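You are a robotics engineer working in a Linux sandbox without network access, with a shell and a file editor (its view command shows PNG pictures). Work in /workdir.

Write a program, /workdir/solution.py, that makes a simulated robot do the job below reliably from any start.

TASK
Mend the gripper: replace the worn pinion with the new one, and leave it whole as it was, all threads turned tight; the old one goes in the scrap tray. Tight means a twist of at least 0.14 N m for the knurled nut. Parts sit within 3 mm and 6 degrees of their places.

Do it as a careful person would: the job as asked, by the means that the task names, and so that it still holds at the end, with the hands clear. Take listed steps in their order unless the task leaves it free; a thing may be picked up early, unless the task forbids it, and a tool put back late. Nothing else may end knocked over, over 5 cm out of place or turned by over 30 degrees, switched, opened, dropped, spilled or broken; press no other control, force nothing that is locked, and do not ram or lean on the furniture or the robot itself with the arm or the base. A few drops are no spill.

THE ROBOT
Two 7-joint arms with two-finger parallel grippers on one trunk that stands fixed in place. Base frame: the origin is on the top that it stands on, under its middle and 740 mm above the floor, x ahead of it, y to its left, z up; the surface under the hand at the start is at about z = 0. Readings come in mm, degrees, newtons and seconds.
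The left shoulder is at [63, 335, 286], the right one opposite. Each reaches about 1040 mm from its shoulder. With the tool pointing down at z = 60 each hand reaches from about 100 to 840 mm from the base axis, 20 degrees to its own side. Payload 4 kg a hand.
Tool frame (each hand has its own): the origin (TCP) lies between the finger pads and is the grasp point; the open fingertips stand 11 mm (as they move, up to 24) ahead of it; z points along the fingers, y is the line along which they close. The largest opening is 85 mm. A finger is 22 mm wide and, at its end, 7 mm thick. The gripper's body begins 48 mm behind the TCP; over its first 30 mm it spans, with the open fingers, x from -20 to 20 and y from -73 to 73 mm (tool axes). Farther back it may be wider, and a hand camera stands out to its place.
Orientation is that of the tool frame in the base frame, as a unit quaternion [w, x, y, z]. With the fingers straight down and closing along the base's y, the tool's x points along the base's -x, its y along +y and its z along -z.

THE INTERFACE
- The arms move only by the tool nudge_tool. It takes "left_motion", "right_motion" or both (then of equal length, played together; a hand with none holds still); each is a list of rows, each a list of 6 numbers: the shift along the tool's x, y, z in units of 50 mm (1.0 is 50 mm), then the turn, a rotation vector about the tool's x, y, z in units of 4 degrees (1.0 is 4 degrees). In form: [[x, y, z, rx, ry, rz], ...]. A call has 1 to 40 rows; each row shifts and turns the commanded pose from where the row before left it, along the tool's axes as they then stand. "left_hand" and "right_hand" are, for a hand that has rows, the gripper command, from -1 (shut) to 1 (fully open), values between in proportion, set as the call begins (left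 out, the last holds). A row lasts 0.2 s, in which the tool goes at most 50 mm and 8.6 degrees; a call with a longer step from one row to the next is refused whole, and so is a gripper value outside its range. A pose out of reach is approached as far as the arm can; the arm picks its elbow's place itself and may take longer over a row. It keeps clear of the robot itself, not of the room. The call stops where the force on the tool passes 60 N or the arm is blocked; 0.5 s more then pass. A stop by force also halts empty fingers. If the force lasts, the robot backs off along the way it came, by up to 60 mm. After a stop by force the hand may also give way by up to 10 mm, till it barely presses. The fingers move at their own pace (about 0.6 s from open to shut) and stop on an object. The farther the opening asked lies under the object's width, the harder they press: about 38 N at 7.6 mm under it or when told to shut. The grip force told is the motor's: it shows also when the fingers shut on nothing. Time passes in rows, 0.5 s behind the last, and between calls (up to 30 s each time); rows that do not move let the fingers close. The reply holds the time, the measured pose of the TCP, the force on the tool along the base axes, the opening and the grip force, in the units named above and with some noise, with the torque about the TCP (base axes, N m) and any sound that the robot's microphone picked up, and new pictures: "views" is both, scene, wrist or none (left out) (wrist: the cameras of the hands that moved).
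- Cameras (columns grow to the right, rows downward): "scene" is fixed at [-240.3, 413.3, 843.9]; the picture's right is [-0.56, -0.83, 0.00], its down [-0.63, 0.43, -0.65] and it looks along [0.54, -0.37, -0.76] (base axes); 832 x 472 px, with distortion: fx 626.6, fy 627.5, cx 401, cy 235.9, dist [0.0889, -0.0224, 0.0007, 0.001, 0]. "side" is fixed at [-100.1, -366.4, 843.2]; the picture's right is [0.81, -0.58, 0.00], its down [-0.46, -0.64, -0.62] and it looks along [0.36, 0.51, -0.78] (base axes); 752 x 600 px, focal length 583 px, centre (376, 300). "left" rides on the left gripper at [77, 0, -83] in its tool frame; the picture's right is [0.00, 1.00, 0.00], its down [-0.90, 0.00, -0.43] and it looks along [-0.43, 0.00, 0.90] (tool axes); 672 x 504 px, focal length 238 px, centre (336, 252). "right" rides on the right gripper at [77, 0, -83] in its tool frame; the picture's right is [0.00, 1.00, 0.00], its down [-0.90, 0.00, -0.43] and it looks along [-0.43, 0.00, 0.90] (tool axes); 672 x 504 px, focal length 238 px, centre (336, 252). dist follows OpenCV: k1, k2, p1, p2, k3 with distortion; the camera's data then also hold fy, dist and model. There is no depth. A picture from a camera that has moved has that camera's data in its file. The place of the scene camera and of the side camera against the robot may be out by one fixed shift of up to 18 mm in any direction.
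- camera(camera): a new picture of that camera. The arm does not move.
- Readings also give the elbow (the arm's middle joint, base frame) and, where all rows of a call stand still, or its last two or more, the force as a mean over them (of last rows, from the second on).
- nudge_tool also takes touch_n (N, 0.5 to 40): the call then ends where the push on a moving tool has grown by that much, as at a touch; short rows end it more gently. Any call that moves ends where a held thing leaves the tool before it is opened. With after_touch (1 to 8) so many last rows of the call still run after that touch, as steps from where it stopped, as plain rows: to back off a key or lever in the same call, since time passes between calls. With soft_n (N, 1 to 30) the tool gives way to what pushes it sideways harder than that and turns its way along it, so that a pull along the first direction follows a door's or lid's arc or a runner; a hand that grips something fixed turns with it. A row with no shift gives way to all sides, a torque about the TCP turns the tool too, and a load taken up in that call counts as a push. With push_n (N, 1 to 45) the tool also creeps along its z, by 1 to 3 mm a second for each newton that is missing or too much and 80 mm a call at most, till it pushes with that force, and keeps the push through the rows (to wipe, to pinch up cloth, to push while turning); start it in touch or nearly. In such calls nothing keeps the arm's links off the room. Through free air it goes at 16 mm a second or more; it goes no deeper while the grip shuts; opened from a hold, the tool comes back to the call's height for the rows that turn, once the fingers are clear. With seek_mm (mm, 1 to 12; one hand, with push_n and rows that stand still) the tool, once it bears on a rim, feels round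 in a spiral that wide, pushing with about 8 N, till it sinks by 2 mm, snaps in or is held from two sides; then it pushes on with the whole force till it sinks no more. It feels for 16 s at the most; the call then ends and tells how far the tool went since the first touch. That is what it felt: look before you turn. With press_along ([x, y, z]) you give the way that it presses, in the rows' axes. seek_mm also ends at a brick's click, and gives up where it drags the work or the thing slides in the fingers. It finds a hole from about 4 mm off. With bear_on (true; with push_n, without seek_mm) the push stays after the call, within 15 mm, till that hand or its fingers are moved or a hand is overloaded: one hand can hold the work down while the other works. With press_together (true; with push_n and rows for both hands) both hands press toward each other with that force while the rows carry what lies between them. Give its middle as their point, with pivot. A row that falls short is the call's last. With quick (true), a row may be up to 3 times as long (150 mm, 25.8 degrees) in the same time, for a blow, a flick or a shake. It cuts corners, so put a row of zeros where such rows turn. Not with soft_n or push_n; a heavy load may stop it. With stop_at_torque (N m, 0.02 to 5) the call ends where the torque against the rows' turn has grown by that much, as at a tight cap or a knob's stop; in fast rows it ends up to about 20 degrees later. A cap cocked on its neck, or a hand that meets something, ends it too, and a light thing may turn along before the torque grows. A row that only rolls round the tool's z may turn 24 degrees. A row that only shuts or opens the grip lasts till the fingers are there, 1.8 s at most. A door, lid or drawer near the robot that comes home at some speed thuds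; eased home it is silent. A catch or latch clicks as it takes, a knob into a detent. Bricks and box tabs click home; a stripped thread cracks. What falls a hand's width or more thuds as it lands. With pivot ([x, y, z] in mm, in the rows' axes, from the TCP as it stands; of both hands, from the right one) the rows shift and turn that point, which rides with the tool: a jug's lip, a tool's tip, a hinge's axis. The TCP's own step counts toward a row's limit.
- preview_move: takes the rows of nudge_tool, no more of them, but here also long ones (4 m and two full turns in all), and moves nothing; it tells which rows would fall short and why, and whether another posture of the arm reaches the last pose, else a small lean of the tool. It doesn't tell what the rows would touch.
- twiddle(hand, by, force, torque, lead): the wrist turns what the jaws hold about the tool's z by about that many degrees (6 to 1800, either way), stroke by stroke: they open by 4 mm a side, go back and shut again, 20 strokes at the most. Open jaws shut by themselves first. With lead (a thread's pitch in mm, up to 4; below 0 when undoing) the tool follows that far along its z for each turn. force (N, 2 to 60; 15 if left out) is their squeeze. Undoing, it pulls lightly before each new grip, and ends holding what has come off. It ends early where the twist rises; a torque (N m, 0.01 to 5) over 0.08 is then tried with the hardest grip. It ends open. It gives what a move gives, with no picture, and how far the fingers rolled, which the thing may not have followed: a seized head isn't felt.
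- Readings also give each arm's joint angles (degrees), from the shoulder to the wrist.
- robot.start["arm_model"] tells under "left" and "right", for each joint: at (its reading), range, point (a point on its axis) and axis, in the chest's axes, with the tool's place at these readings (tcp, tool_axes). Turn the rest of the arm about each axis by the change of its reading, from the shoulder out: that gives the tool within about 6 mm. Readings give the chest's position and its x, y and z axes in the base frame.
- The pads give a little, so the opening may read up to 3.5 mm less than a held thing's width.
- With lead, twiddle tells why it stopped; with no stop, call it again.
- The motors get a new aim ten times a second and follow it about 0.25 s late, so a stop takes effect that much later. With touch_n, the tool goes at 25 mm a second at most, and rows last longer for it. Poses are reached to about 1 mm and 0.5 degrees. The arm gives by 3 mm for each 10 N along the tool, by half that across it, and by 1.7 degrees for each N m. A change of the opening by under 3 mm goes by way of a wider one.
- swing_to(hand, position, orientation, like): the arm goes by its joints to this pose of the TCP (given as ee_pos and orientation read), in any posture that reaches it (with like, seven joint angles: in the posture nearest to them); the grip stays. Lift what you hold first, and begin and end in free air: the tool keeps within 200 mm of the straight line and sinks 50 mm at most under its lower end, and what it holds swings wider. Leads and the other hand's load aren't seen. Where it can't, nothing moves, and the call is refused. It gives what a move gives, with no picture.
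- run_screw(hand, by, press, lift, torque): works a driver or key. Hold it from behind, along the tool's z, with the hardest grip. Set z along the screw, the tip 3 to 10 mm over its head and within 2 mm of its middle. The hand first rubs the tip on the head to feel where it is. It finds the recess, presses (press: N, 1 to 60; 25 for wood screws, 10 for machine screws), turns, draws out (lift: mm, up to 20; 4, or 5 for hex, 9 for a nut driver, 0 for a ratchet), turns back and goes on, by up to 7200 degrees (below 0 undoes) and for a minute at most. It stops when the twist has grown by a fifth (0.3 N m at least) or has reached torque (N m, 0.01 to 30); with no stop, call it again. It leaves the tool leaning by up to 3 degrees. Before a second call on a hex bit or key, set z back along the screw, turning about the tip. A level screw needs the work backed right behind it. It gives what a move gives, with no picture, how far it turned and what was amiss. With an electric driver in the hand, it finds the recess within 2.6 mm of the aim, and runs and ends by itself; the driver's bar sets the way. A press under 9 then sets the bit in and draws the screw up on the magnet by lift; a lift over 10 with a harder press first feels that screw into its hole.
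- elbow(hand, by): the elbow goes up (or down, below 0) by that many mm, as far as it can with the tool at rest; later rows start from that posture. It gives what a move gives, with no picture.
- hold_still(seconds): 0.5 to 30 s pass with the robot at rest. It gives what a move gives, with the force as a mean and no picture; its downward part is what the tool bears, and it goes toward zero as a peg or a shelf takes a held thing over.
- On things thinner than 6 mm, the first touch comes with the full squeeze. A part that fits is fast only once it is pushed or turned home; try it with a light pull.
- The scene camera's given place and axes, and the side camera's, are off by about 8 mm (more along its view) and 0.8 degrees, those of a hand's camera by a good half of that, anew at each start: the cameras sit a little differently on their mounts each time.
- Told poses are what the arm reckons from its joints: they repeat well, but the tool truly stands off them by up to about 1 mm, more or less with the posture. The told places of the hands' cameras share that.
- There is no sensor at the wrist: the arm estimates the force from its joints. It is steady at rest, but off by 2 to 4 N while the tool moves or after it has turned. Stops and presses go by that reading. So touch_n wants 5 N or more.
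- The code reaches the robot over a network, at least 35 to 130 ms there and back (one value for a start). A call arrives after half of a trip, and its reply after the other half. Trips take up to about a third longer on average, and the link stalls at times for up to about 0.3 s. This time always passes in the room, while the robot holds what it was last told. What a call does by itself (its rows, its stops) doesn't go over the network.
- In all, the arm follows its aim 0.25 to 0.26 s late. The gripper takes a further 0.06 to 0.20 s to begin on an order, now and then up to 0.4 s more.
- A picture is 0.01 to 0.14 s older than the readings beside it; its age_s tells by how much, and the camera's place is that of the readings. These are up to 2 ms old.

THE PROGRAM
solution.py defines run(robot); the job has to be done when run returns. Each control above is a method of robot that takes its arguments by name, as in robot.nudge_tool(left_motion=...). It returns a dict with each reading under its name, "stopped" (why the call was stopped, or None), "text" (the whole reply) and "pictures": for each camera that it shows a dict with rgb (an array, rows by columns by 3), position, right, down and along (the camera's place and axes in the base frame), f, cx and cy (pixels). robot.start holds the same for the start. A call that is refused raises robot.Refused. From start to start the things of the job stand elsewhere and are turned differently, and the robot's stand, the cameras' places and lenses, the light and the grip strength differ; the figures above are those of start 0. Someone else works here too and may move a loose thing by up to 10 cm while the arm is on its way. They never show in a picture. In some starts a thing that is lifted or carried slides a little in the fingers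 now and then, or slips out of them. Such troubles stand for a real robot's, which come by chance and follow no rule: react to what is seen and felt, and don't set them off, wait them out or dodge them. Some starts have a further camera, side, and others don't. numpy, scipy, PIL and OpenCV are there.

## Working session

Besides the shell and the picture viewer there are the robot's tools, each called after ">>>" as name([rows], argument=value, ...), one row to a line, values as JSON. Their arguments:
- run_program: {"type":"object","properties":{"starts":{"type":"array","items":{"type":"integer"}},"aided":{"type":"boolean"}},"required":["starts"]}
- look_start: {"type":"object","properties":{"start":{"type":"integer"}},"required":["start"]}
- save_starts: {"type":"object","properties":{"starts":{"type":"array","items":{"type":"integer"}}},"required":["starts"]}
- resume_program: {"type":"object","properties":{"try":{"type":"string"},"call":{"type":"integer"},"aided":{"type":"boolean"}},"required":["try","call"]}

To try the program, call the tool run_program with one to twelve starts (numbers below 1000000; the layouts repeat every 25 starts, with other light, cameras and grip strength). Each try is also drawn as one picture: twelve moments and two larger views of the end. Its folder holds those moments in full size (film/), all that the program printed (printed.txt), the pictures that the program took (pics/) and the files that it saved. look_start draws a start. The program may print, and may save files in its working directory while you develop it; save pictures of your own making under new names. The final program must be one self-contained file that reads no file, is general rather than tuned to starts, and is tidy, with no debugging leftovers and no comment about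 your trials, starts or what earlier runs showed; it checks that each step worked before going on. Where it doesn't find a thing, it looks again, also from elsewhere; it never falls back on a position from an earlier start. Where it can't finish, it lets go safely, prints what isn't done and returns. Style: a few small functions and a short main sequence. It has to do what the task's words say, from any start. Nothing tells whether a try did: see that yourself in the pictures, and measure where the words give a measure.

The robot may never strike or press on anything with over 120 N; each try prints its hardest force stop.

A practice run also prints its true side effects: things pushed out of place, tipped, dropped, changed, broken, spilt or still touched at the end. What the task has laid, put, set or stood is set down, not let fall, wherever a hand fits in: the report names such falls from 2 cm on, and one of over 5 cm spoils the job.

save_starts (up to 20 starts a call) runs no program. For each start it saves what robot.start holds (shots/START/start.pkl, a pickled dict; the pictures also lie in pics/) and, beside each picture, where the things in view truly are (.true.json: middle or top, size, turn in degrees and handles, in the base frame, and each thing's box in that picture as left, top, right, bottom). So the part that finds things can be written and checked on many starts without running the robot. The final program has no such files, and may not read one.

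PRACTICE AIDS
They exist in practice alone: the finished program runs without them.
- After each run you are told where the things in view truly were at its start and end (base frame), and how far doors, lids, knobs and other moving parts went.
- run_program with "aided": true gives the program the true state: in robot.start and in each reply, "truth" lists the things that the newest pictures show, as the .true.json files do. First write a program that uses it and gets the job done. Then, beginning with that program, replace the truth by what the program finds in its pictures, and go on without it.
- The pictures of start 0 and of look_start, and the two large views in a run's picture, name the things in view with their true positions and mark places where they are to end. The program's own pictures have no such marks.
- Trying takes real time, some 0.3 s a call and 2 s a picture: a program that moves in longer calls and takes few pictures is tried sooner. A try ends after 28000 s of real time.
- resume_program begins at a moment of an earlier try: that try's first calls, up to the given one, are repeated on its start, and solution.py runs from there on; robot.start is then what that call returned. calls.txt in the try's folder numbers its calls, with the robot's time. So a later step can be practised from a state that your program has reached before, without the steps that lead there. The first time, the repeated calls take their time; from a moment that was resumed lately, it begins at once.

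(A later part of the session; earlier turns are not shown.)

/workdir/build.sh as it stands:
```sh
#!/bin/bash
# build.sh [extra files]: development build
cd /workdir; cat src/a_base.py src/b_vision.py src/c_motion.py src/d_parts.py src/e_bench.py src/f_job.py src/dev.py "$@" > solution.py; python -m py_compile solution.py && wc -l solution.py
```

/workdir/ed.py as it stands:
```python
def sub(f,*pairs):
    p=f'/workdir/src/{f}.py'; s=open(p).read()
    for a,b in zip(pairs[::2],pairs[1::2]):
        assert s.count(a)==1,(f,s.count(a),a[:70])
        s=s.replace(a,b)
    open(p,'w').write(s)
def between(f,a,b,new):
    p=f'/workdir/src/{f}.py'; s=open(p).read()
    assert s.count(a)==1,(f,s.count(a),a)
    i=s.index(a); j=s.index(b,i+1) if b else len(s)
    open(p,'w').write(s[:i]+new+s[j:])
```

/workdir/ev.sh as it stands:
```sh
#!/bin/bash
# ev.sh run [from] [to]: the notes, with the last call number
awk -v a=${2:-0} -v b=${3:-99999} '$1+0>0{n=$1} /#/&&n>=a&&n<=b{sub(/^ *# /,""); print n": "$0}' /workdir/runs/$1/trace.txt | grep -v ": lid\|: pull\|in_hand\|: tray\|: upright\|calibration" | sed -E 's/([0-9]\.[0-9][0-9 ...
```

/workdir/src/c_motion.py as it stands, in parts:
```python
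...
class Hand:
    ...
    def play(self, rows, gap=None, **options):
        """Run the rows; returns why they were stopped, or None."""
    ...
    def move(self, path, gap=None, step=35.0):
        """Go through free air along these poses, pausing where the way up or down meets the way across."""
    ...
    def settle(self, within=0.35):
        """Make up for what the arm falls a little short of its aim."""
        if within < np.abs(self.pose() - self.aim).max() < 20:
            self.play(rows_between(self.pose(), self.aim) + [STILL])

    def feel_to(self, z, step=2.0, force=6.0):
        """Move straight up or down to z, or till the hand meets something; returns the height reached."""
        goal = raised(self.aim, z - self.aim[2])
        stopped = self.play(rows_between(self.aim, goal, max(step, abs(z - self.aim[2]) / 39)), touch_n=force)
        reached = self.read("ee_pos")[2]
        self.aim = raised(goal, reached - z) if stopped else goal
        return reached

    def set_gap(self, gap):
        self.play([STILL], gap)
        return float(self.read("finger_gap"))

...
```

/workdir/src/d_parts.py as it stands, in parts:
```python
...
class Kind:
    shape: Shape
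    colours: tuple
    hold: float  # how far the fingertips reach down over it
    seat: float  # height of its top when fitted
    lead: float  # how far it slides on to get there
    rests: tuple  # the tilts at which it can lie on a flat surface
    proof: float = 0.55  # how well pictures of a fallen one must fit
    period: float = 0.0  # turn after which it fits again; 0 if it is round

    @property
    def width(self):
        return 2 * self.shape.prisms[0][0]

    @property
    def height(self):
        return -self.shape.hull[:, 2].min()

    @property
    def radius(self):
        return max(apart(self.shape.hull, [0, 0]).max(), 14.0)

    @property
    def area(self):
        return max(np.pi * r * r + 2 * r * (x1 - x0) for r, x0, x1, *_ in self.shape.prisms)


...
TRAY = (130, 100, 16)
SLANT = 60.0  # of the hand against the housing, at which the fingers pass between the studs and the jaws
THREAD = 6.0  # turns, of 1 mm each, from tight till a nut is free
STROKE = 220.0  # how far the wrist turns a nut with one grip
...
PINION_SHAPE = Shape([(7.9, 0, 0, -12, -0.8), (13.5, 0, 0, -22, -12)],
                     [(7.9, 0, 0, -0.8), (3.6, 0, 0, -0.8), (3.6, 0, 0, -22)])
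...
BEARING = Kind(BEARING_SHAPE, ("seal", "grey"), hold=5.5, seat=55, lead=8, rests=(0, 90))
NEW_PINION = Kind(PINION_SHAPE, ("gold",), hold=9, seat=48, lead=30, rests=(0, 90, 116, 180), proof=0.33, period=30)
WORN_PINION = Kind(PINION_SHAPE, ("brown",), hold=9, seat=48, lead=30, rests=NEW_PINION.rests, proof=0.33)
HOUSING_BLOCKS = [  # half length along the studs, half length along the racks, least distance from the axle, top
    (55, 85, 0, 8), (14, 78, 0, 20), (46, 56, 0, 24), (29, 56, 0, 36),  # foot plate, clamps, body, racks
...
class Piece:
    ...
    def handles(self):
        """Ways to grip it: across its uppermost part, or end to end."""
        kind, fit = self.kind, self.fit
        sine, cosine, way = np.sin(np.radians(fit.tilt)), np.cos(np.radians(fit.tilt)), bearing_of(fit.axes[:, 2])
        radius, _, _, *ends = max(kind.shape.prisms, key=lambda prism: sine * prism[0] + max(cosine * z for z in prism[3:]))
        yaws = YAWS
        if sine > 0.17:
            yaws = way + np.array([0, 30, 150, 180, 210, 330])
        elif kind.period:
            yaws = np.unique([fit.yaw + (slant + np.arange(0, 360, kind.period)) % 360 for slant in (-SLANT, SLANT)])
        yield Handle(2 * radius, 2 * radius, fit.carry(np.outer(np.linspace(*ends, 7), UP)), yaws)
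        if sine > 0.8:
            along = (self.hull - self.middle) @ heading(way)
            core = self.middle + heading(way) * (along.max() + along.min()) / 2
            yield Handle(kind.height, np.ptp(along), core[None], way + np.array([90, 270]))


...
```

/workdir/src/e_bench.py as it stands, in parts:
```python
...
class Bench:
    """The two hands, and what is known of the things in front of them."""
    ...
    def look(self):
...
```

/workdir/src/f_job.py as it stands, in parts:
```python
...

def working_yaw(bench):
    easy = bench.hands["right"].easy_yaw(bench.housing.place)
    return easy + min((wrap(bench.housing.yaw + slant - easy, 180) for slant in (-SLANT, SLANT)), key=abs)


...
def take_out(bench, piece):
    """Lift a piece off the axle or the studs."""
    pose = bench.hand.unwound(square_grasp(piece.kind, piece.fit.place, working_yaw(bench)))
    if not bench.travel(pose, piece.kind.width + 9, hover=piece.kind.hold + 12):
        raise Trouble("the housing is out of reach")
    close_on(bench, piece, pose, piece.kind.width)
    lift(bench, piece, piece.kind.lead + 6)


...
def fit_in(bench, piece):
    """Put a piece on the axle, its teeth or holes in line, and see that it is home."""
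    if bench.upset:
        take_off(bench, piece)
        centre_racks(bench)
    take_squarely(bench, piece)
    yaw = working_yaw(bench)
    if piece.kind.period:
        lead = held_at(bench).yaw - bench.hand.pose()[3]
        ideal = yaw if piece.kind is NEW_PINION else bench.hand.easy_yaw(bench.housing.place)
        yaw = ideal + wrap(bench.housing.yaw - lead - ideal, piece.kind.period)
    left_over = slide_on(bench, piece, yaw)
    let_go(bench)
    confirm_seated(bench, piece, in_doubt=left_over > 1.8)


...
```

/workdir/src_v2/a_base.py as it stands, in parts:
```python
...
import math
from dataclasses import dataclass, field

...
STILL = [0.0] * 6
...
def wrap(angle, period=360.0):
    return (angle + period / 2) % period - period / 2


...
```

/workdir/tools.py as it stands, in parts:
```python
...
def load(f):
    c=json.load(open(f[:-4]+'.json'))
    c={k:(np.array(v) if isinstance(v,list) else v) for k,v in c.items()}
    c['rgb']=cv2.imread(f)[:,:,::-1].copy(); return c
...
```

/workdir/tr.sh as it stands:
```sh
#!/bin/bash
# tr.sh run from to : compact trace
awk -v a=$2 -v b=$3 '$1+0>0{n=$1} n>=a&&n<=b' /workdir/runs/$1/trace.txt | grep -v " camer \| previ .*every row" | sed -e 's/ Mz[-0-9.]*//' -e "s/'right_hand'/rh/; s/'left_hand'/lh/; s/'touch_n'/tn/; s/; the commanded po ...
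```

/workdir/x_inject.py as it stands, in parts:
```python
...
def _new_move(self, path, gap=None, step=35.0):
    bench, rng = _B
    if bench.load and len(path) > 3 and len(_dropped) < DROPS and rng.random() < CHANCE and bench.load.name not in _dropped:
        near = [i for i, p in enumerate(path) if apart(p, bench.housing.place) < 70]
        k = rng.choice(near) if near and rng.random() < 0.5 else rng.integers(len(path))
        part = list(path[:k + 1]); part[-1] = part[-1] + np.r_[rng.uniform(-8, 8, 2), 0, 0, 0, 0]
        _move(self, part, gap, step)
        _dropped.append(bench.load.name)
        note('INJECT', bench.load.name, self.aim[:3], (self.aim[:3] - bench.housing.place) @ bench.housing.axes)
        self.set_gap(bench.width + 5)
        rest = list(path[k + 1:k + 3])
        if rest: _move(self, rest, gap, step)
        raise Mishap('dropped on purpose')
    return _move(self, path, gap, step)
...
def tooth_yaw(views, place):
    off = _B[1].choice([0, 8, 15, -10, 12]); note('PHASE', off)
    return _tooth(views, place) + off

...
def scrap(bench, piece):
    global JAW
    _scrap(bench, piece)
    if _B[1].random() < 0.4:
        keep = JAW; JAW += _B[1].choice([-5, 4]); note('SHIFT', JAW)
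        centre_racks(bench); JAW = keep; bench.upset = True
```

```bash
cd /workdir && cat > t_racks.py <<'EOF'
import pickle,sys,glob,re,numpy as np
for d in sorted(glob.glob('runs/02[45]_*')) if len(sys.argv)<2 else ['runs/'+a for a in sys.argv[1:]]:
    log=pickle.load(open(d+'/log.pkl','rb')); rows=[]
    for n,name,k,r,p in log:
        T=r.get('truth') or []
        rk=[t for t in T if t['name']=='finger rack' and 'centre' in t]; h=[t for t in T if t['name']=='gripper housing']
        if len(rk)==2 and p:
            y=np.radians(rk[0]['yaw']); u=np.array([np.cos(y),np.sin(y)])
            rows.append((n,abs((np.array(rk[0]['centre'][:2])-rk[1]['centre'][:2])@u)/2))
    s0=rows[0][1]; out=[]; last=0
    for n,s in rows:
        if abs(s-s0-last)>0.45: last=s-s0; out.append(f'{n}:{last:+.1f}')
    ev=[]; n=0
    for l in open(d+'/trace.txt'):
        if l[0].isdigit(): n=int(l.split()[0])
        if 'slide_on new' in l: ev.append(f'new@{n}={l.split()[-1]}')
        if 'set_down worn' in l: ev.append(f'worn@{n}')
    print(d[5:],round(s0,1),'end %+.1f'%(rows[-1][1]-s0),' '.join(out),'|',' '.join(ev))
EOF
python t_racks.py
```

```text
024_start110 10.1 end +0.4  | worn@214 new@253=0.0
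024_start112 10.1 end -1.6 209:-1.4 | worn@206 new@233=-0.26
024_start113 10.0 end -1.5 208:-1.5 | worn@205 new@255=9.9
024_start114 10.0 end -0.5 209:-0.5 | worn@206 new@233=-0.3
024_start115 9.7 end +0.5 160:+0.5 | worn@205 new@231=9.8
024_start116 9.6 end +0.5 252:+0.5 366:+0.0 427:+0.5 | worn@223 new@249=0.1
024_start117 10.1 end -1.1 210:-1.1 | worn@207 new@234=9.7
024_start118 9.7 end +0.0  | worn@243 new@287=-0.1
024_start119 10.2 end -1.1 161:-0.5 210:-1.9 268:-0.4 286:-1.1 | worn@207 new@283=0.0
024_start120 9.8 end -1.9 228:-1.9 | worn@225 new@280=9.8
024_start121 10.0 end -0.5 237:-0.6 | worn@207 new@234=-0.2
024_start122 9.9 end -1.7 210:-1.6 | worn@207 new@234=9.8
025_start120 9.8 end -0.4 211:-1.0 264:-0.5 | worn@208 new@261=0.0
025_start123 10.1 end -2.2 211:-2.7 407:-2.2 | worn@208 new@235=-0.2
025_start124 10.0 end +0.4 225:+0.5 | worn@222 new@248=0.1
025_start125 10.0 end +0.0 207:-1.1 285:+0.0 | worn@204 new@245=10.8 new@302=0.0
025_start126 9.9 end +0.5 403:+0.5 | worn@206 new@232=0.0
025_start127 10.0 end -0.4 103:-0.5 | worn@202 new@251=0.0
025_start128 9.7 end -1.2 122:+0.5 227:-1.2 | worn@224 new@251=-0.1
025_start129 10.1 end +0.6 448:+0.6 | worn@229 new@333=9.5
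025_start130 10.0 end +0.0  | worn@207 new@234=-0.1
025_start131 9.7 end +0.0  | worn@208 new@261=0.1
025_start132 9.9 end +0.3 162:+0.5 | worn@207 new@234=0.2
025_start133 9.4 end +0.9 106:+0.7 210:+1.3 | worn@207 new@232=0.2
```

```bash
cd /workdir && W=190 ./tr.sh 025_start123 194 206; W=190 ./tr.sh 025_start131 194 204; python - <<'EOF'
import pickle
log=pickle.load(open('/workdir/runs/025_start123/log.pkl','rb'))
last=None
for n,name,k,r,p in log:
    if 160<n<215 and r.get('truth'):
        s=[(t['name'][:6],t['centre'],t['yaw']) for t in r['truth'] if t['name'] in('finger rack','worn pinion')]
        if s!=last: print(n,name[:5],s)
        last=s
print([t for t in log[5][3].get('truth',[]) or log[8][3].get('truth',[]) if t['name']=='finger rack'][:1])
EOF
```

```text
195 r13 {rh: 0.65} t336.6 [219.7,-99.4,325.8] [154.7,0.2,-0.2] F[0.8,-0.3,1.6] g70.4/0.1
   # tray [202.17, -171.42, 8.0] 89.79 0.0
198 r19 {rh: -0.42} t341.7 [178.3,88.2,83.6] [-90.6,0.2,-0.0] F[0.3,-0.9,0.4] g25.3/0.0
199 r2  t342.6 [177.4,88.0,82.8] [-90.6,0.2,-0.0] F[0.4,-1.1,0.2] g25.3/0.0
200 r6 {tn: 8} t344.4 [177.2,87.8,61.9] [-90.6,0.2,-0.0] F[0.0,0.5,1.4] g25.3/0.0
201 r1 {rh: -0.84} t345.7 [177.3,87.8,61.9] [-90.2,0.2,-0.0] F[-0.1,0.1,0.8] g14.7/32.0 <worn pinion rel[0.1,-0.3,24.9] tilt0>
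202 r9 {tn: 15} t348.1 [177.4,88.4,98.7] [-90.2,0.2,-0.0] F[1.0,0.5,-0.1] g14.7/33.0 <worn pinion rel[0.5,0.6,24.7] tilt0>
205 r14  t351.8 [215.6,-156.2,59.7] [-135.0,-7.0,0.4] F[0.5,1.1,0.1] g14.7/32.3 <worn pinion rel[-0.4,-0.1,28.0] tilt7>
206 r2  t352.8 [216.6,-155.9,59.6] [-134.9,-6.9,-0.1] F[-1.2,1.4,1.1] g14.7/32.5 <worn pinion rel[0.0,-0.3,27.8] tilt7>
196 r17 {rh: 0.65} t344.5 [218.3,-100.5,324.5] [154.8,-0.0,-0.2] F[0.4,-0.7,-1.5] g70.4/0.1
   # tray [201.22, -171.69, 8.0] 89.26 0.0
199 r17 {rh: -0.42} t349.1 [225.3,48.4,83.1] [-96.2,-0.1,0.4] F[-0.3,-0.5,-1.8] g25.3/0.1
200 r2  t350.0 [226.3,47.3,83.2] [-96.2,0.3,-0.0] F[0.0,-0.7,-1.9] g25.3/0.1
201 r6 {tn: 8} t351.8 [225.0,47.7,61.7] [-96.2,0.3,-0.0] F[-0.6,0.3,1.0] g25.3/0.0
202 r1 {rh: -0.84} t352.9 [225.0,47.7,61.5] [-96.2,0.3,-0.0] F[-0.7,0.2,0.9] g15.7/35.3 <worn pinion rel[0.2,-0.0,24.5] tilt0>
203 r9 {tn: 15} t355.2 [225.5,47.9,98.0] [-96.2,0.3,-0.0] F[0.4,0.4,0.1] g15.7/35.9 <worn pinion rel[0.9,-0.6,24.0] tilt0>
161 camer [('finger', [177.0, 76.0, 52.0], -60.0), ('finger', [178.0, 100.0, 52.0], 120.0), ('worn p', [178.0, 88.0, 37.0], -60.0)]
201 nudge [('finger', [175.0, 78.0, 52.0], -60.0), ('finger', [180.0, 98.0, 52.0], 120.0), ('worn p', [177.0, 88.0, 37.0], -67.0)]
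202 nudge [('finger', [175.0, 78.0, 52.0], -60.0), ('finger', [180.0, 98.0, 52.0], 120.0), ('worn p', [178.0, 89.0, 74.0], -67.0)]
203 previ [('finger', [175.0, 78.0, 52.0], -60.0), ('finger', [180.0, 98.0, 52.0], 120.0), ('worn p', [177.0, 89.0, 73.0], -67.0)]
205 nudge [('finger', [175.0, 78.0, 52.0], -60.0), ('finger', [180.0, 98.0, 52.0], 120.0), ('worn p', [213.0, -159.0, 32.0], -112.0)]
206 nudge [('finger', [175.0, 78.0, 52.0], -60.0), ('finger', [180.0, 98.0, 52.0], 120.0), ('worn p', [214.0, -158.0, 32.0], -112.0)]
207 nudge [('finger', [175.0, 78.0, 52.0], -60.0), ('finger', [180.0, 98.0, 52.0], 120.0), ('worn p', [214.0, -158.0, 16.0], -112.0)]
208 nudge [('finger', [175.0, 78.0, 52.0], -60.0), ('finger', [180.0, 98.0, 52.0], 120.0), ('worn p', [214.0, -157.0, 16.0], -112.0)]
209 nudge [('finger', [175.0, 78.0, 52.0], -60.0), ('finger', [180.0, 98.0, 52.0], 120.0), ('worn p', [215.0, -157.0, 15.0], -112.0)]
[{'name': 'finger rack', 'centre': [177.0, 76.0, 52.0], 'size': [72.0, 29.0, 52.0], 'yaw': -60.0, 'tilt': 0, 'foot_top_z': [26.0, 78.0]}]
```

```bash
cd /workdir && cat > x_probe.py <<'EOF'
def experiment(robot):
    robot.start = dict(robot.start)
    robot.start.setdefault('arm_model', {s: {'point': [[60, y * 330, -128.3], [63, y * 334.5, 0]]} for s, y in (('left', 1), ('right', -1))})
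    b = Bench(robot); h = b.hand; base = h.aim.copy()
    def state():
        h.look()
        T = robot.truth
        w = [t for t in T if t['name'] == 'worn pinion']
        return (w[0]['yaw'] if w else None), [t['centre'][:2] for t in T if t['name'] == 'finger rack']
    for d in (-15, -11, -7, -4, 0, 4, -15, -19):
        p = base + [0, 0, 0, d, 0, 0]
        h.move([p], gap=25); h.settle(); a = state()
        z = h.feel_to(62, step=4, force=8)
        g = h.set_gap(6.8); h.play([STILL] * 3); c = state()
        h.set_gap(25); h.move([p]); 
        print(d, 'hand', round(p[3]), 'z', z, 'gap', g, 'before', a[0], 'after', c)
EOF
./build.sh x_probe.py
```

```text
1502 solution.py
```

>>> resume_program(try="025_start123", call=199, aided=true)

```text
start 123: the program ran to its end; ended at 409 s after 69 calls; force stops 0; side effects: none; picture: runs/026_start123/film.png
truly, at the start (base frame, mm): gripper housing middle [177.0, 88.0, 34.0], turned -60.0 degrees; finger rack middle [177.0, 76.0, 52.0], turned -60.0 degrees; finger rack middle [178.0, 100.0, 52.0], turned 120.0 degrees; pinion middle [21.0, 152.0, 11.0], turned -54.0 degrees; bearing bridge middle [177.0, 88.0, 61.0], turned -60.0 degrees; knurled nut middle [145.0, 70.0, 73.0], turned -60.0 degrees; knurled nut middle [210.0, 106.0, 73.0], turned -60.0 degrees; worn pinion middle [177.0, 88.0, 37.0], turned -60.0 degrees; scrap tray top [200.0, -170.0, 4.0], turned 90.0 degrees; leaflet middle [437.0, -3.0, 133.0], turned -83.0 degrees; spares dish middle [200.0, 320.0, 8.0], turned -90.0 degrees; scrap tray middle [200.0, -170.0, 8.0], turned -90.0 degrees
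truly, at the end (base frame, mm): gripper housing middle [178.0, 88.0, 34.0], turned -60.0 degrees; finger rack middle [176.0, 77.0, 52.0], turned -60.0 degrees; finger rack middle [179.0, 99.0, 52.0], turned 120.0 degrees; pinion middle [21.0, 152.0, 11.0], turned -54.0 degrees; ball bearing middle [190.0, -57.0, 4.0], turned -88.0 degrees; bearing bridge middle [340.0, -306.0, 9.0], turned -150.0 degrees; knurled nut middle [248.0, 179.0, 15.0], turned -134.0 degrees; knurled nut middle [246.0, -31.0, 15.0], turned -145.0 degrees; worn pinion middle [178.0, 88.0, 37.0], turned -65.0 degrees; scrap tray top [200.0, -170.0, 4.0], turned 90.0 degrees; spares dish middle [200.0, 320.0, 8.0], turned -90.0 degrees; leaflet middle [437.0, -3.0, 133.0], turned -83.0 degrees; scrap tray middle [200.0, -170.0, 8.0], turned -90.0 degrees
-15 hand -106 z 61.9 gap 16.0 before -60.0 after (-60.0, [[177.0, 76.0], [178.0, 100.0]])
-11 hand -102 z 62.1 gap 16.0 before -60.0 after (-60.0, [[177.0, 76.0], [178.0, 100.0]])
-7 hand -98 z 62.3 gap 16.0 before -60.0 after (-60.0, [[177.0, 76.0], [178.0, 100.0]])
-4 hand -95 z 61.9 gap 15.7 before -60.0 after (-60.0, [[177.0, 76.0], [178.0, 100.0]])
0 hand -91 z 61.7 gap 14.7 before -60.0 after (-66.0, [[176.0, 77.0], [179.0, 99.0]])
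4 hand -87 z 61.4 gap 14.7 before -67.0 after (-65.0, [[176.0, 77.0], [179.0, 99.0]])
-15 hand -106 z 60.9 gap 16.0 before -65.0 after (-65.0, [[176.0, 77.0], [179.0, 99.0]])
-19 hand -110 z 61.8 gap 16.0 before -65.0 after (-65.0, [[176.0, 77.0], [179.0, 99.0]])
real 62 sim 408.9 calls 69 MB 133
```

```bash
cd /workdir && cat > e21.py <<'EOF'
from ed import *
sub('d_parts', '''    period: float = 0.0  # turn after which it fits again; 0 if it is round
''', '''    period: float = 0.0  # turn after which it fits again; 0 if it is round
    slant: float = 60.0  # of the hand against the studs: the fingers pass studs and jaws, and do not twist it as they close
''', '''SLANT = 60.0  # of the hand against the housing, at which the fingers pass between the studs and the jaws
''', '',
'''NEW_PINION = Kind(PINION_SHAPE, ("gold",), hold=9, seat=48, lead=30, rests=(0, 90, 116, 180), proof=0.33, period=30)
WORN_PINION = Kind(PINION_SHAPE, ("brown",), hold=9, seat=48, lead=30, rests=NEW_PINION.rests, proof=0.33)
''', '''WORN_PINION = Kind(PINION_SHAPE, ("brown",), hold=9, seat=48, lead=30, rests=(0, 90, 116, 180), proof=0.33, slant=52.5)
NEW_PINION = replace(WORN_PINION, colours=("gold",), period=30)
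''', '''            yaws = np.unique([fit.yaw + (slant + np.arange(0, 360, kind.period)) % 360 for slant in (-SLANT, SLANT)])
''', '''            yaws = np.concatenate([fit.yaw + side * kind.slant + np.arange(0, 360, kind.period) for side in (-1, 1)])
''')
sub('a_base', 'import dataclass, field', 'import dataclass, field, replace')
sub('f_job', 'def working_yaw(bench):', 'def working_yaw(bench, kind):',
'wrap(bench.housing.yaw + slant - easy, 180) for slant in (-SLANT, SLANT))', 'wrap(bench.housing.yaw + side * kind.slant - easy, 180) for side in (-1, 1))',
'piece.fit.place, working_yaw(bench))', 'piece.fit.place, working_yaw(bench, piece.kind))',
'    yaw = working_yaw(bench)\n', '    yaw = working_yaw(bench, piece.kind)\n')
EOF
python e21.py; for r in 130 133 125 129; do echo "== $r"; ./ev.sh 025_start$r | grep -B2 -A7 MISHAP | cut -c1-150; done
```

```text
== 130
303: fallen [327.28,-13.95,12.59] [0.42,-0.88,0.21] 0.61 0.91
303: locate first nut [303.19,11.13,30.0] [327.34,-13.86,12.63] 52.46 78.0 (np.float64(0.58),np.float64(-0.33)) TRUE [321.0,0.0,10.0] yaw 168.0 tilt 7
308: MISHAP first nut the fingers did not close on it
318: blob [319.84,1.14,5.5] 0.97
322: fallen [327.72,-13.36,12.74] [0.56,-0.8,0.21] 0.56 0.86
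322: fallen [328.09,-13.18,12.52] [0.58,-0.79,0.2] 0.53 0.84
322: locate first nut [327.34,-13.86,13.11] [327.72,-13.36,12.74] 40.05 78.0 (np.float64(0.56),np.float64(-0.31)) TRUE [319.0,-1.0,10.0] yaw 176.0 til
328: MISHAP first nut the fingers did not close on it
338: blob [320.22,1.64,3.0] 1.0
342: fallen [327.84,-11.24,12.6] [0.66,-0.72,0.21] 0.58 0.91
342: fallen [327.75,-11.27,12.79] [0.66,-0.72,0.22] 0.56 0.89
342: locate first nut [327.72,-13.36,13.15] [327.84,-11.24,12.6] 42.64 78.0 (np.float64(0.58),np.float64(-0.36)) TRUE [318.0,0.0,10.0] yaw -177.0 tilt
354: set_down first nut [260.0,48.0,0.0] 0.26
357: seen_at first nut [260.0,48.0,30.0] [5.8,8.55,0.0] 0.22 TRUE [260.0,45.0,11.0] yaw -15.0 tilt 90
365: blob [260.0,48.0,13.0] 1.01
== 133
259: seen_at bearing [191.64,57.57,55.0] [-0.09,0.42,0.0] 0.39 TRUE [192.0,58.0,52.0] yaw -122.0 tilt 0
267: locate bridge [294.0,196.0,18.0] [294.66,197.26,18.13] -59.29 0.0 (np.float64(0.63),0.0) TRUE [295.0,197.0,9.0] yaw -149.0 tilt 0
273: MISHAP bridge the fingers did not close on it
283: locate bridge [294.66,197.26,18.0] [294.66,197.26,18.0] -59.29 0.0 None TRUE [328.0,280.0,9.0] yaw -156.0 tilt 0
283: guess bridge [327.64,279.13,12.6] 35.3
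293: locate bridge [327.64,279.13,18.0] [327.18,279.9,18.21] 113.98 0.0 (np.float64(0.63),0.0) TRUE [328.0,280.0,9.0] yaw -156.0 tilt 0
305: slide_on bridge [191.6,58.24,83.5,-87.39,0.0,0.0] 0.3
308: seen_at bridge [191.64,57.57,70.0] [0.18,0.25,0.0] 0.45 TRUE [192.0,58.0,61.0] yaw -118.0 tilt 0
316: locate first nut [280.0,-4.0,30.0] [280.82,-4.07,30.07] 96.18 0.0 (np.float64(0.78),0.0) TRUE [281.0,-4.0,15.0] yaw -174.0 tilt 0
328: slide_on first nut [158.76,74.5,102.4,-103.73,0.0,0.0] -0.0
== 125
233: locate new pinion [35.56,159.15,22.0] [32.39,162.81,22.26] 60.92 0.0 (np.float64(0.55),0.0) TRUE [32.0,162.0,11.0] yaw 96.0 tilt 0
245: slide_on new pinion [216.16,82.74,62.3,-78.81,0.0,0.0] 10.8
250: MISHAP new pinion it does not go on
255: set_down new pinion [232.0,220.0,0.0] -0.1
258: seen_at new pinion [232.0,220.0,22.0] [0.5,-0.03,0.0] 0.5 TRUE [232.0,219.0,11.0] yaw 75.0 tilt 0
266: locate new pinion [232.0,220.0,22.0] [231.86,219.88,21.91] -14.95 0.0 (np.float64(0.57),0.0) TRUE [232.0,219.0,11.0] yaw 75.0 tilt 0
289: locate new pinion [231.86,219.88,22.0] [232.11,219.87,21.86] 14.67 0.0 (np.float64(0.57),0.0) TRUE [232.0,219.0,11.0] yaw 75.0 tilt 0
302: slide_on new pinion [216.09,83.09,61.8,-78.81,0.0,0.0] 0.0
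305: seen_at new pinion [216.16,82.74,48.0] [0.84,0.5,0.0] 0.32 TRUE [216.0,82.0,37.0] yaw 101.0 tilt 0
313: locate bearing [100.0,164.0,7.0] [99.39,163.93,6.91] 30.16 0.0 (np.float64(0.43),0.0) TRUE [100.0,163.0,4.0] yaw -55.0 tilt 0
== 129
188: set_down bearing [142.0,160.0,0.0] -0.2
191: seen_at bearing [142.0,160.0,7.0] [-0.52,0.7,0.0] 0.47 TRUE [143.0,160.0,4.0] yaw -60.0 tilt 0
200: MISHAP worn pinion it is no longer in the fingers
213: blob [234.05,39.27,33.0] 0.91
217: fallen [236.77,39.3,47.38] [0.0,0.0,1.0] 0.33 0.57
217: fallen [236.82,39.34,47.34] [-0.06,-0.03,1.0] 0.33 0.57
217: locate worn pinion [236.55,39.27,51.0] [236.77,39.3,47.38] 2.84 0.0 (np.float64(0.33),np.float64(-0.24)) TRUE [238.0,39.0,37.0] yaw -74.0 tilt 0
229: set_down worn pinion [213.02,-158.72,4.0] -1.31
232: seen_at worn pinion [213.02,-158.72,26.0] [0.38,1.58,0.0] 0.7 TRUE [215.0,-157.0,15.0] yaw -113.0 tilt 0
236: in_tray [13.39,-12.93,7.0]
243: locate new pinion [123.14,96.03,22.0] [122.97,95.93,21.36] 11.2 0.0 (np.float64(0.6),0.0) TRUE [124.0,96.0,11.0] yaw 11.0 tilt 0
266: locate new pinion [122.97,95.93,22.0] [122.9,95.87,21.23] 11.11 0.0 (np.float64(0.57),0.0) TRUE [124.0,96.0,11.0] yaw 11.0 tilt 0
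276: MISHAP new pinion it slipped out of the fingers
286: locate new pinion [214.6,50.42,43.6] [214.6,50.42,43.6] 37.57 0.0 None TRUE [152.0,83.0,11.0] yaw 26.0 tilt 0
286: guess new pinion [125.83,94.14,15.4] 39.58
298: blob [150.83,84.14,10.5] 1.0
298: locate new pinion [125.83,94.14,22.0] [150.83,82.62,21.78] -36.09 0.0 (np.float64(0.48),0.0) TRUE [152.0,83.0,11.0] yaw 26.0 tilt 0
321: locate new pinion [150.83,82.62,22.0] [150.46,82.65,21.23] -4.56 0.0 (np.float64(0.61),0.0) TRUE [152.0,83.0,11.0] yaw 26.0 tilt 0
333: slide_on new pinion [236.44,38.87,62.2,-104.53,0.0,0.0] 9.5
340: seen_at new pinion [236.55,39.27,48.0] [0.28,-0.85,0.0] 0.25 TRUE [237.0,39.0,37.0] yaw -43.0 tilt 0
```

```bash
cd /workdir && ./ev.sh 025_start130 100 400 | grep -i "first nut\|blob" | cut -c1-190 | head -30; W=170 ./tr.sh 025_start130 303 354 | grep -v "fallen\|blob\|upright\|locate"; python - <<'EOF'
import pickle
log=pickle.load(open('/workdir/runs/025_start130/log.pkl','rb'))
last=None
for n,name,k,r,p in log:
    if 100<n<355 and r.get('truth'):
        s=[(t['centre'],t['yaw'],t['tilt']) for t in r['truth'] if t['name']=='knurled nut' and t['centre'][2]<25 and t['centre'][1]<100]
        if s and s!=last: print(n,name[:5],s); last=s
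EOF
```

```text
104: set_down first nut [260.0,48.0,0.0] 0.9
107: seen_at first nut [260.0,48.0,30.0] [-0.27,-0.26,0.0] 0.66 TRUE [260.0,48.0,15.0] yaw -180.0 tilt 0
291: locate first nut [260.0,48.0,30.0] [260.0,48.0,30.0] 91.85 0.0 None TRUE [248.0,-16.0,15.0] yaw 174.0 tilt 0
291: guess first nut [303.19,11.13,21.0] 22.72
299: blob [320.69,1.13,8.0] 0.92
303: locate first nut [303.19,11.13,30.0] [327.34,-13.86,12.63] 52.46 78.0 (np.float64(0.58),np.float64(-0.33)) TRUE [321.0,0.0,10.0] yaw 168.0 tilt 78
308: MISHAP first nut the fingers did not close on it
318: blob [319.84,1.14,5.5] 0.97
322: locate first nut [327.34,-13.86,13.11] [327.72,-13.36,12.74] 40.05 78.0 (np.float64(0.56),np.float64(-0.31)) TRUE [319.0,-1.0,10.0] yaw 176.0 tilt 78
328: MISHAP first nut the fingers did not close on it
338: blob [320.22,1.64,3.0] 1.0
342: locate first nut [327.72,-13.36,13.15] [327.84,-11.24,12.6] 42.64 78.0 (np.float64(0.58),np.float64(-0.36)) TRUE [318.0,0.0,10.0] yaw -177.0 tilt 78
354: set_down first nut [260.0,48.0,0.0] 0.26
357: seen_at first nut [260.0,48.0,30.0] [5.8,8.55,0.0] 0.22 TRUE [260.0,45.0,11.0] yaw -15.0 tilt 90
365: blob [260.0,48.0,13.0] 1.01
369: locate first nut [260.0,48.0,30.0] [264.34,59.17,9.07] 164.79 90.0 (np.float64(0.48),np.float64(-0.28)) TRUE [260.0,45.0,11.0] yaw -15.0 tilt 90
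377: blob [261.84,46.67,13.0] 0.99
381: locate first nut [264.34,59.17,10.9] [263.98,59.52,9.24] 165.75 90.0 (np.float64(0.5),np.float64(-0.3)) TRUE [260.0,45.0,11.0] yaw -15.0 tilt 90
394: set_down first nut [262.0,174.0,0.0] 0.01
397: seen_at first nut [262.0,174.0,30.0] [-0.46,0.13,0.0] 0.89 TRUE [262.0,175.0,15.0] yaw -74.0 tilt 0
306 r15 {rh: -0.23} t518.0 [317.5,-3.2,53.5] [145.7,30.1,0.1] F[-3.6,0.0,-3.8] g33.2/0.1
307 r7 {tn: 8} t520.0 [316.4,-2.2,28.7] [145.8,30.1,-0.0] F[-0.8,1.7,4.9] g33.2/0.1
308 r1 {rh: -0.7} t520.9 [317.2,-2.6,29.0] [145.9,30.2,-0.2] F[-0.7,1.9,3.9] g24.4/35.0 <knurled nut rel[-8.3,-2.8,17.2] tilt79>
   # MISHAP first nut the fingers did not close on it
309 r1 {rh: -0.19} t522.3 [316.9,-2.5,29.1] [145.8,30.1,-0.0] F[0.8,1.8,-0.2] g34.8/0.1
310 r4  t523.6 [317.6,-3.5,72.8] [145.8,30.1,-0.0] F[1.7,0.0,-0.3] g34.8/0.1
313 r33 {rh: 0.65} t532.0 [327.3,-12.8,77.3] [-14.9,-0.2,0.3] F[3.0,-0.2,-1.5] g70.0/0.1
317 r27 {rh: 0.65} t539.5 [266.8,-58.6,82.9] [150.0,-0.1,-0.1] F[1.7,1.3,0.3] g70.0/0.0
321 r9 {rh: 0.65} t544.3 [272.6,62.1,75.1] [-164.9,0.3,0.0] F[2.8,-0.7,4.0] g70.0/0.1
325 r23 {rh: -0.23} t579.7 [321.5,-6.7,57.0] [-25.0,-10.0,-0.0] F[4.4,0.7,-1.7] g32.8/0.0
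326 r2  t580.6 [322.0,-7.0,56.0] [-24.6,-10.0,0.1] F[3.3,-0.3,-2.2] g32.8/0.1
327 r7 {tn: 8} t582.6 [321.8,-6.1,30.4] [-24.6,-10.0,0.1] F[0.6,0.2,2.8] g32.8/0.1
328 r1 {rh: -0.7} t583.7 [321.9,-6.2,30.7] [-24.6,-10.0,0.1] F[0.6,-0.1,2.5] g24.4/35.0 <knurled nut rel[9.6,4.0,19.3] tilt79>
   # MISHAP first nut the fingers did not close on it
329 r1 {rh: -0.19} t584.7 [321.8,-6.2,30.7] [-24.6,-10.0,0.1] F[0.0,-0.2,1.7] g34.8/0.0
330 r5  t586.2 [321.9,-6.8,75.4] [-24.6,-10.0,0.1] F[-0.5,-0.7,0.3] g34.8/0.0
333 r9 {rh: 0.65} t589.8 [327.8,-13.3,76.3] [-14.8,0.2,-0.0] F[-0.7,0.0,-0.6] g70.0/0.0
337 r27 {rh: 0.65} t597.2 [267.8,-59.0,81.9] [150.3,-0.2,-0.2] F[0.5,0.3,3.9] g70.0/0.1
341 r9 {rh: 0.65} t602.3 [259.5,47.6,72.1] [-150.2,0.1,0.1] F[-1.5,0.5,3.7] g70.0/0.1
345 r17 {rh: -0.23} t636.5 [318.0,-0.6,52.7] [132.7,30.2,-0.1] F[-1.5,0.1,2.6] g32.8/0.2
346 r2  t637.5 [318.5,0.2,53.7] [132.8,29.6,0.1] F[-1.5,0.2,1.8] g32.8/0.1
347 r7 {tn: 8} t639.5 [317.7,0.5,28.8] [132.7,29.7,-0.0] F[-1.3,-0.3,2.0] g32.8/0.2
348 r1 {rh: -0.7} t641.0 [318.4,-0.2,27.9] [132.7,29.7,0.2] F[-0.1,0.0,-0.3] g21.2/33.7 <knurled nut rel[-8.6,-0.6,15.7] tilt79>
349 r5 {tn: 15} t642.5 [318.3,-0.4,47.8] [132.7,29.7,-0.0] F[-0.3,0.0,-0.3] g21.2/34.2 <knurled nut rel[-8.6,0.6,15.6] tilt79>
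352 r23  t648.6 [260.2,49.8,47.7] [-105.2,18.0,-0.4] F[0.0,1.4,1.0] g21.2/34.1 <knurled nut rel[-9.3,-0.0,15.6] tilt91>
353 r2  t649.5 [261.1,48.1,45.4] [-105.0,17.9,0.1] F[0.4,2.5,2.6] g21.2/33.8 <knurled nut rel[-8.5,-0.3,15.5] tilt91>
354 r12 {tn: 5} t652.4 [261.0,48.5,28.6] [-104.9,18.3,0.2] F[-0.3,-1.5,0.8] g21.2/34.4 STOP stopped in row 11 (right hand): the force on the tool changed by as much as wa
   # set_down first nut [260.0, 48.0, 0.0] 0.26
104 nudge [([260.0, 48.0, 15.0], -180.0, 0)]
159 nudge [([260.0, 48.0, 15.0], -180.0, 0), ([248.0, -16.0, 15.0], 174.0, 0)]
286 nudge [([299.0, 9.0, 11.0], -168.0, 91), ([248.0, -16.0, 15.0], 174.0, 0)]
287 camer [([302.0, 8.0, 11.0], -173.0, 90), ([248.0, -16.0, 15.0], 174.0, 0)]
288 previ [([321.0, 0.0, 10.0], 168.0, 78), ([248.0, -16.0, 15.0], 174.0, 0)]
308 nudge [([320.0, -1.0, 10.0], 175.0, 79), ([248.0, -16.0, 15.0], 174.0, 0)]
309 nudge [([319.0, -1.0, 10.0], 176.0, 78), ([248.0, -16.0, 15.0], 174.0, 0)]
328 nudge [([318.0, 0.0, 10.0], -174.0, 79), ([248.0, -16.0, 15.0], 174.0, 0)]
329 nudge [([318.0, 0.0, 10.0], -177.0, 78), ([248.0, -16.0, 15.0], 174.0, 0)]
348 nudge [([319.0, 0.0, 10.0], -172.0, 79), ([248.0, -16.0, 15.0], 174.0, 0)]
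349 nudge [([248.0, -16.0, 15.0], 174.0, 0)]
354 nudge [([260.0, 45.0, 11.0], -14.0, 90), ([248.0, -16.0, 15.0], 174.0, 0)]
```

```bash
cd /workdir && W=150 ./tr.sh 025_start130 283 289 | cut -c1-150; sed -i 's/^SALT, DROPS, CHANCE = .*/SALT, DROPS, CHANCE = 2, 2, 0.2/; s/if near and rng.random() < 0.5/if near and rng.random() < 0.15/; s/off = _B\[1\].choice(\[0, 8, 15, -10, 12\])/off = 0/; s/if _B\[1\].random() < 0.4:/if False:/' x_inject.py && ./build.sh x_inject.py
```

```text
   # seen_at bridge [155.52, 66.83, 70.0] [-0.27, -0.14, 0.0] 0.45 TRUE [155.0, 67.0, 61.0] yaw -102.0 tilt 0
286 r7 {rh: 0.65} t467.8 [259.8,48.0,84.7] [-135.1,0.0,0.0] F[0.1,1.0,-1.1] g70.0/0.0
1524 solution.py
```

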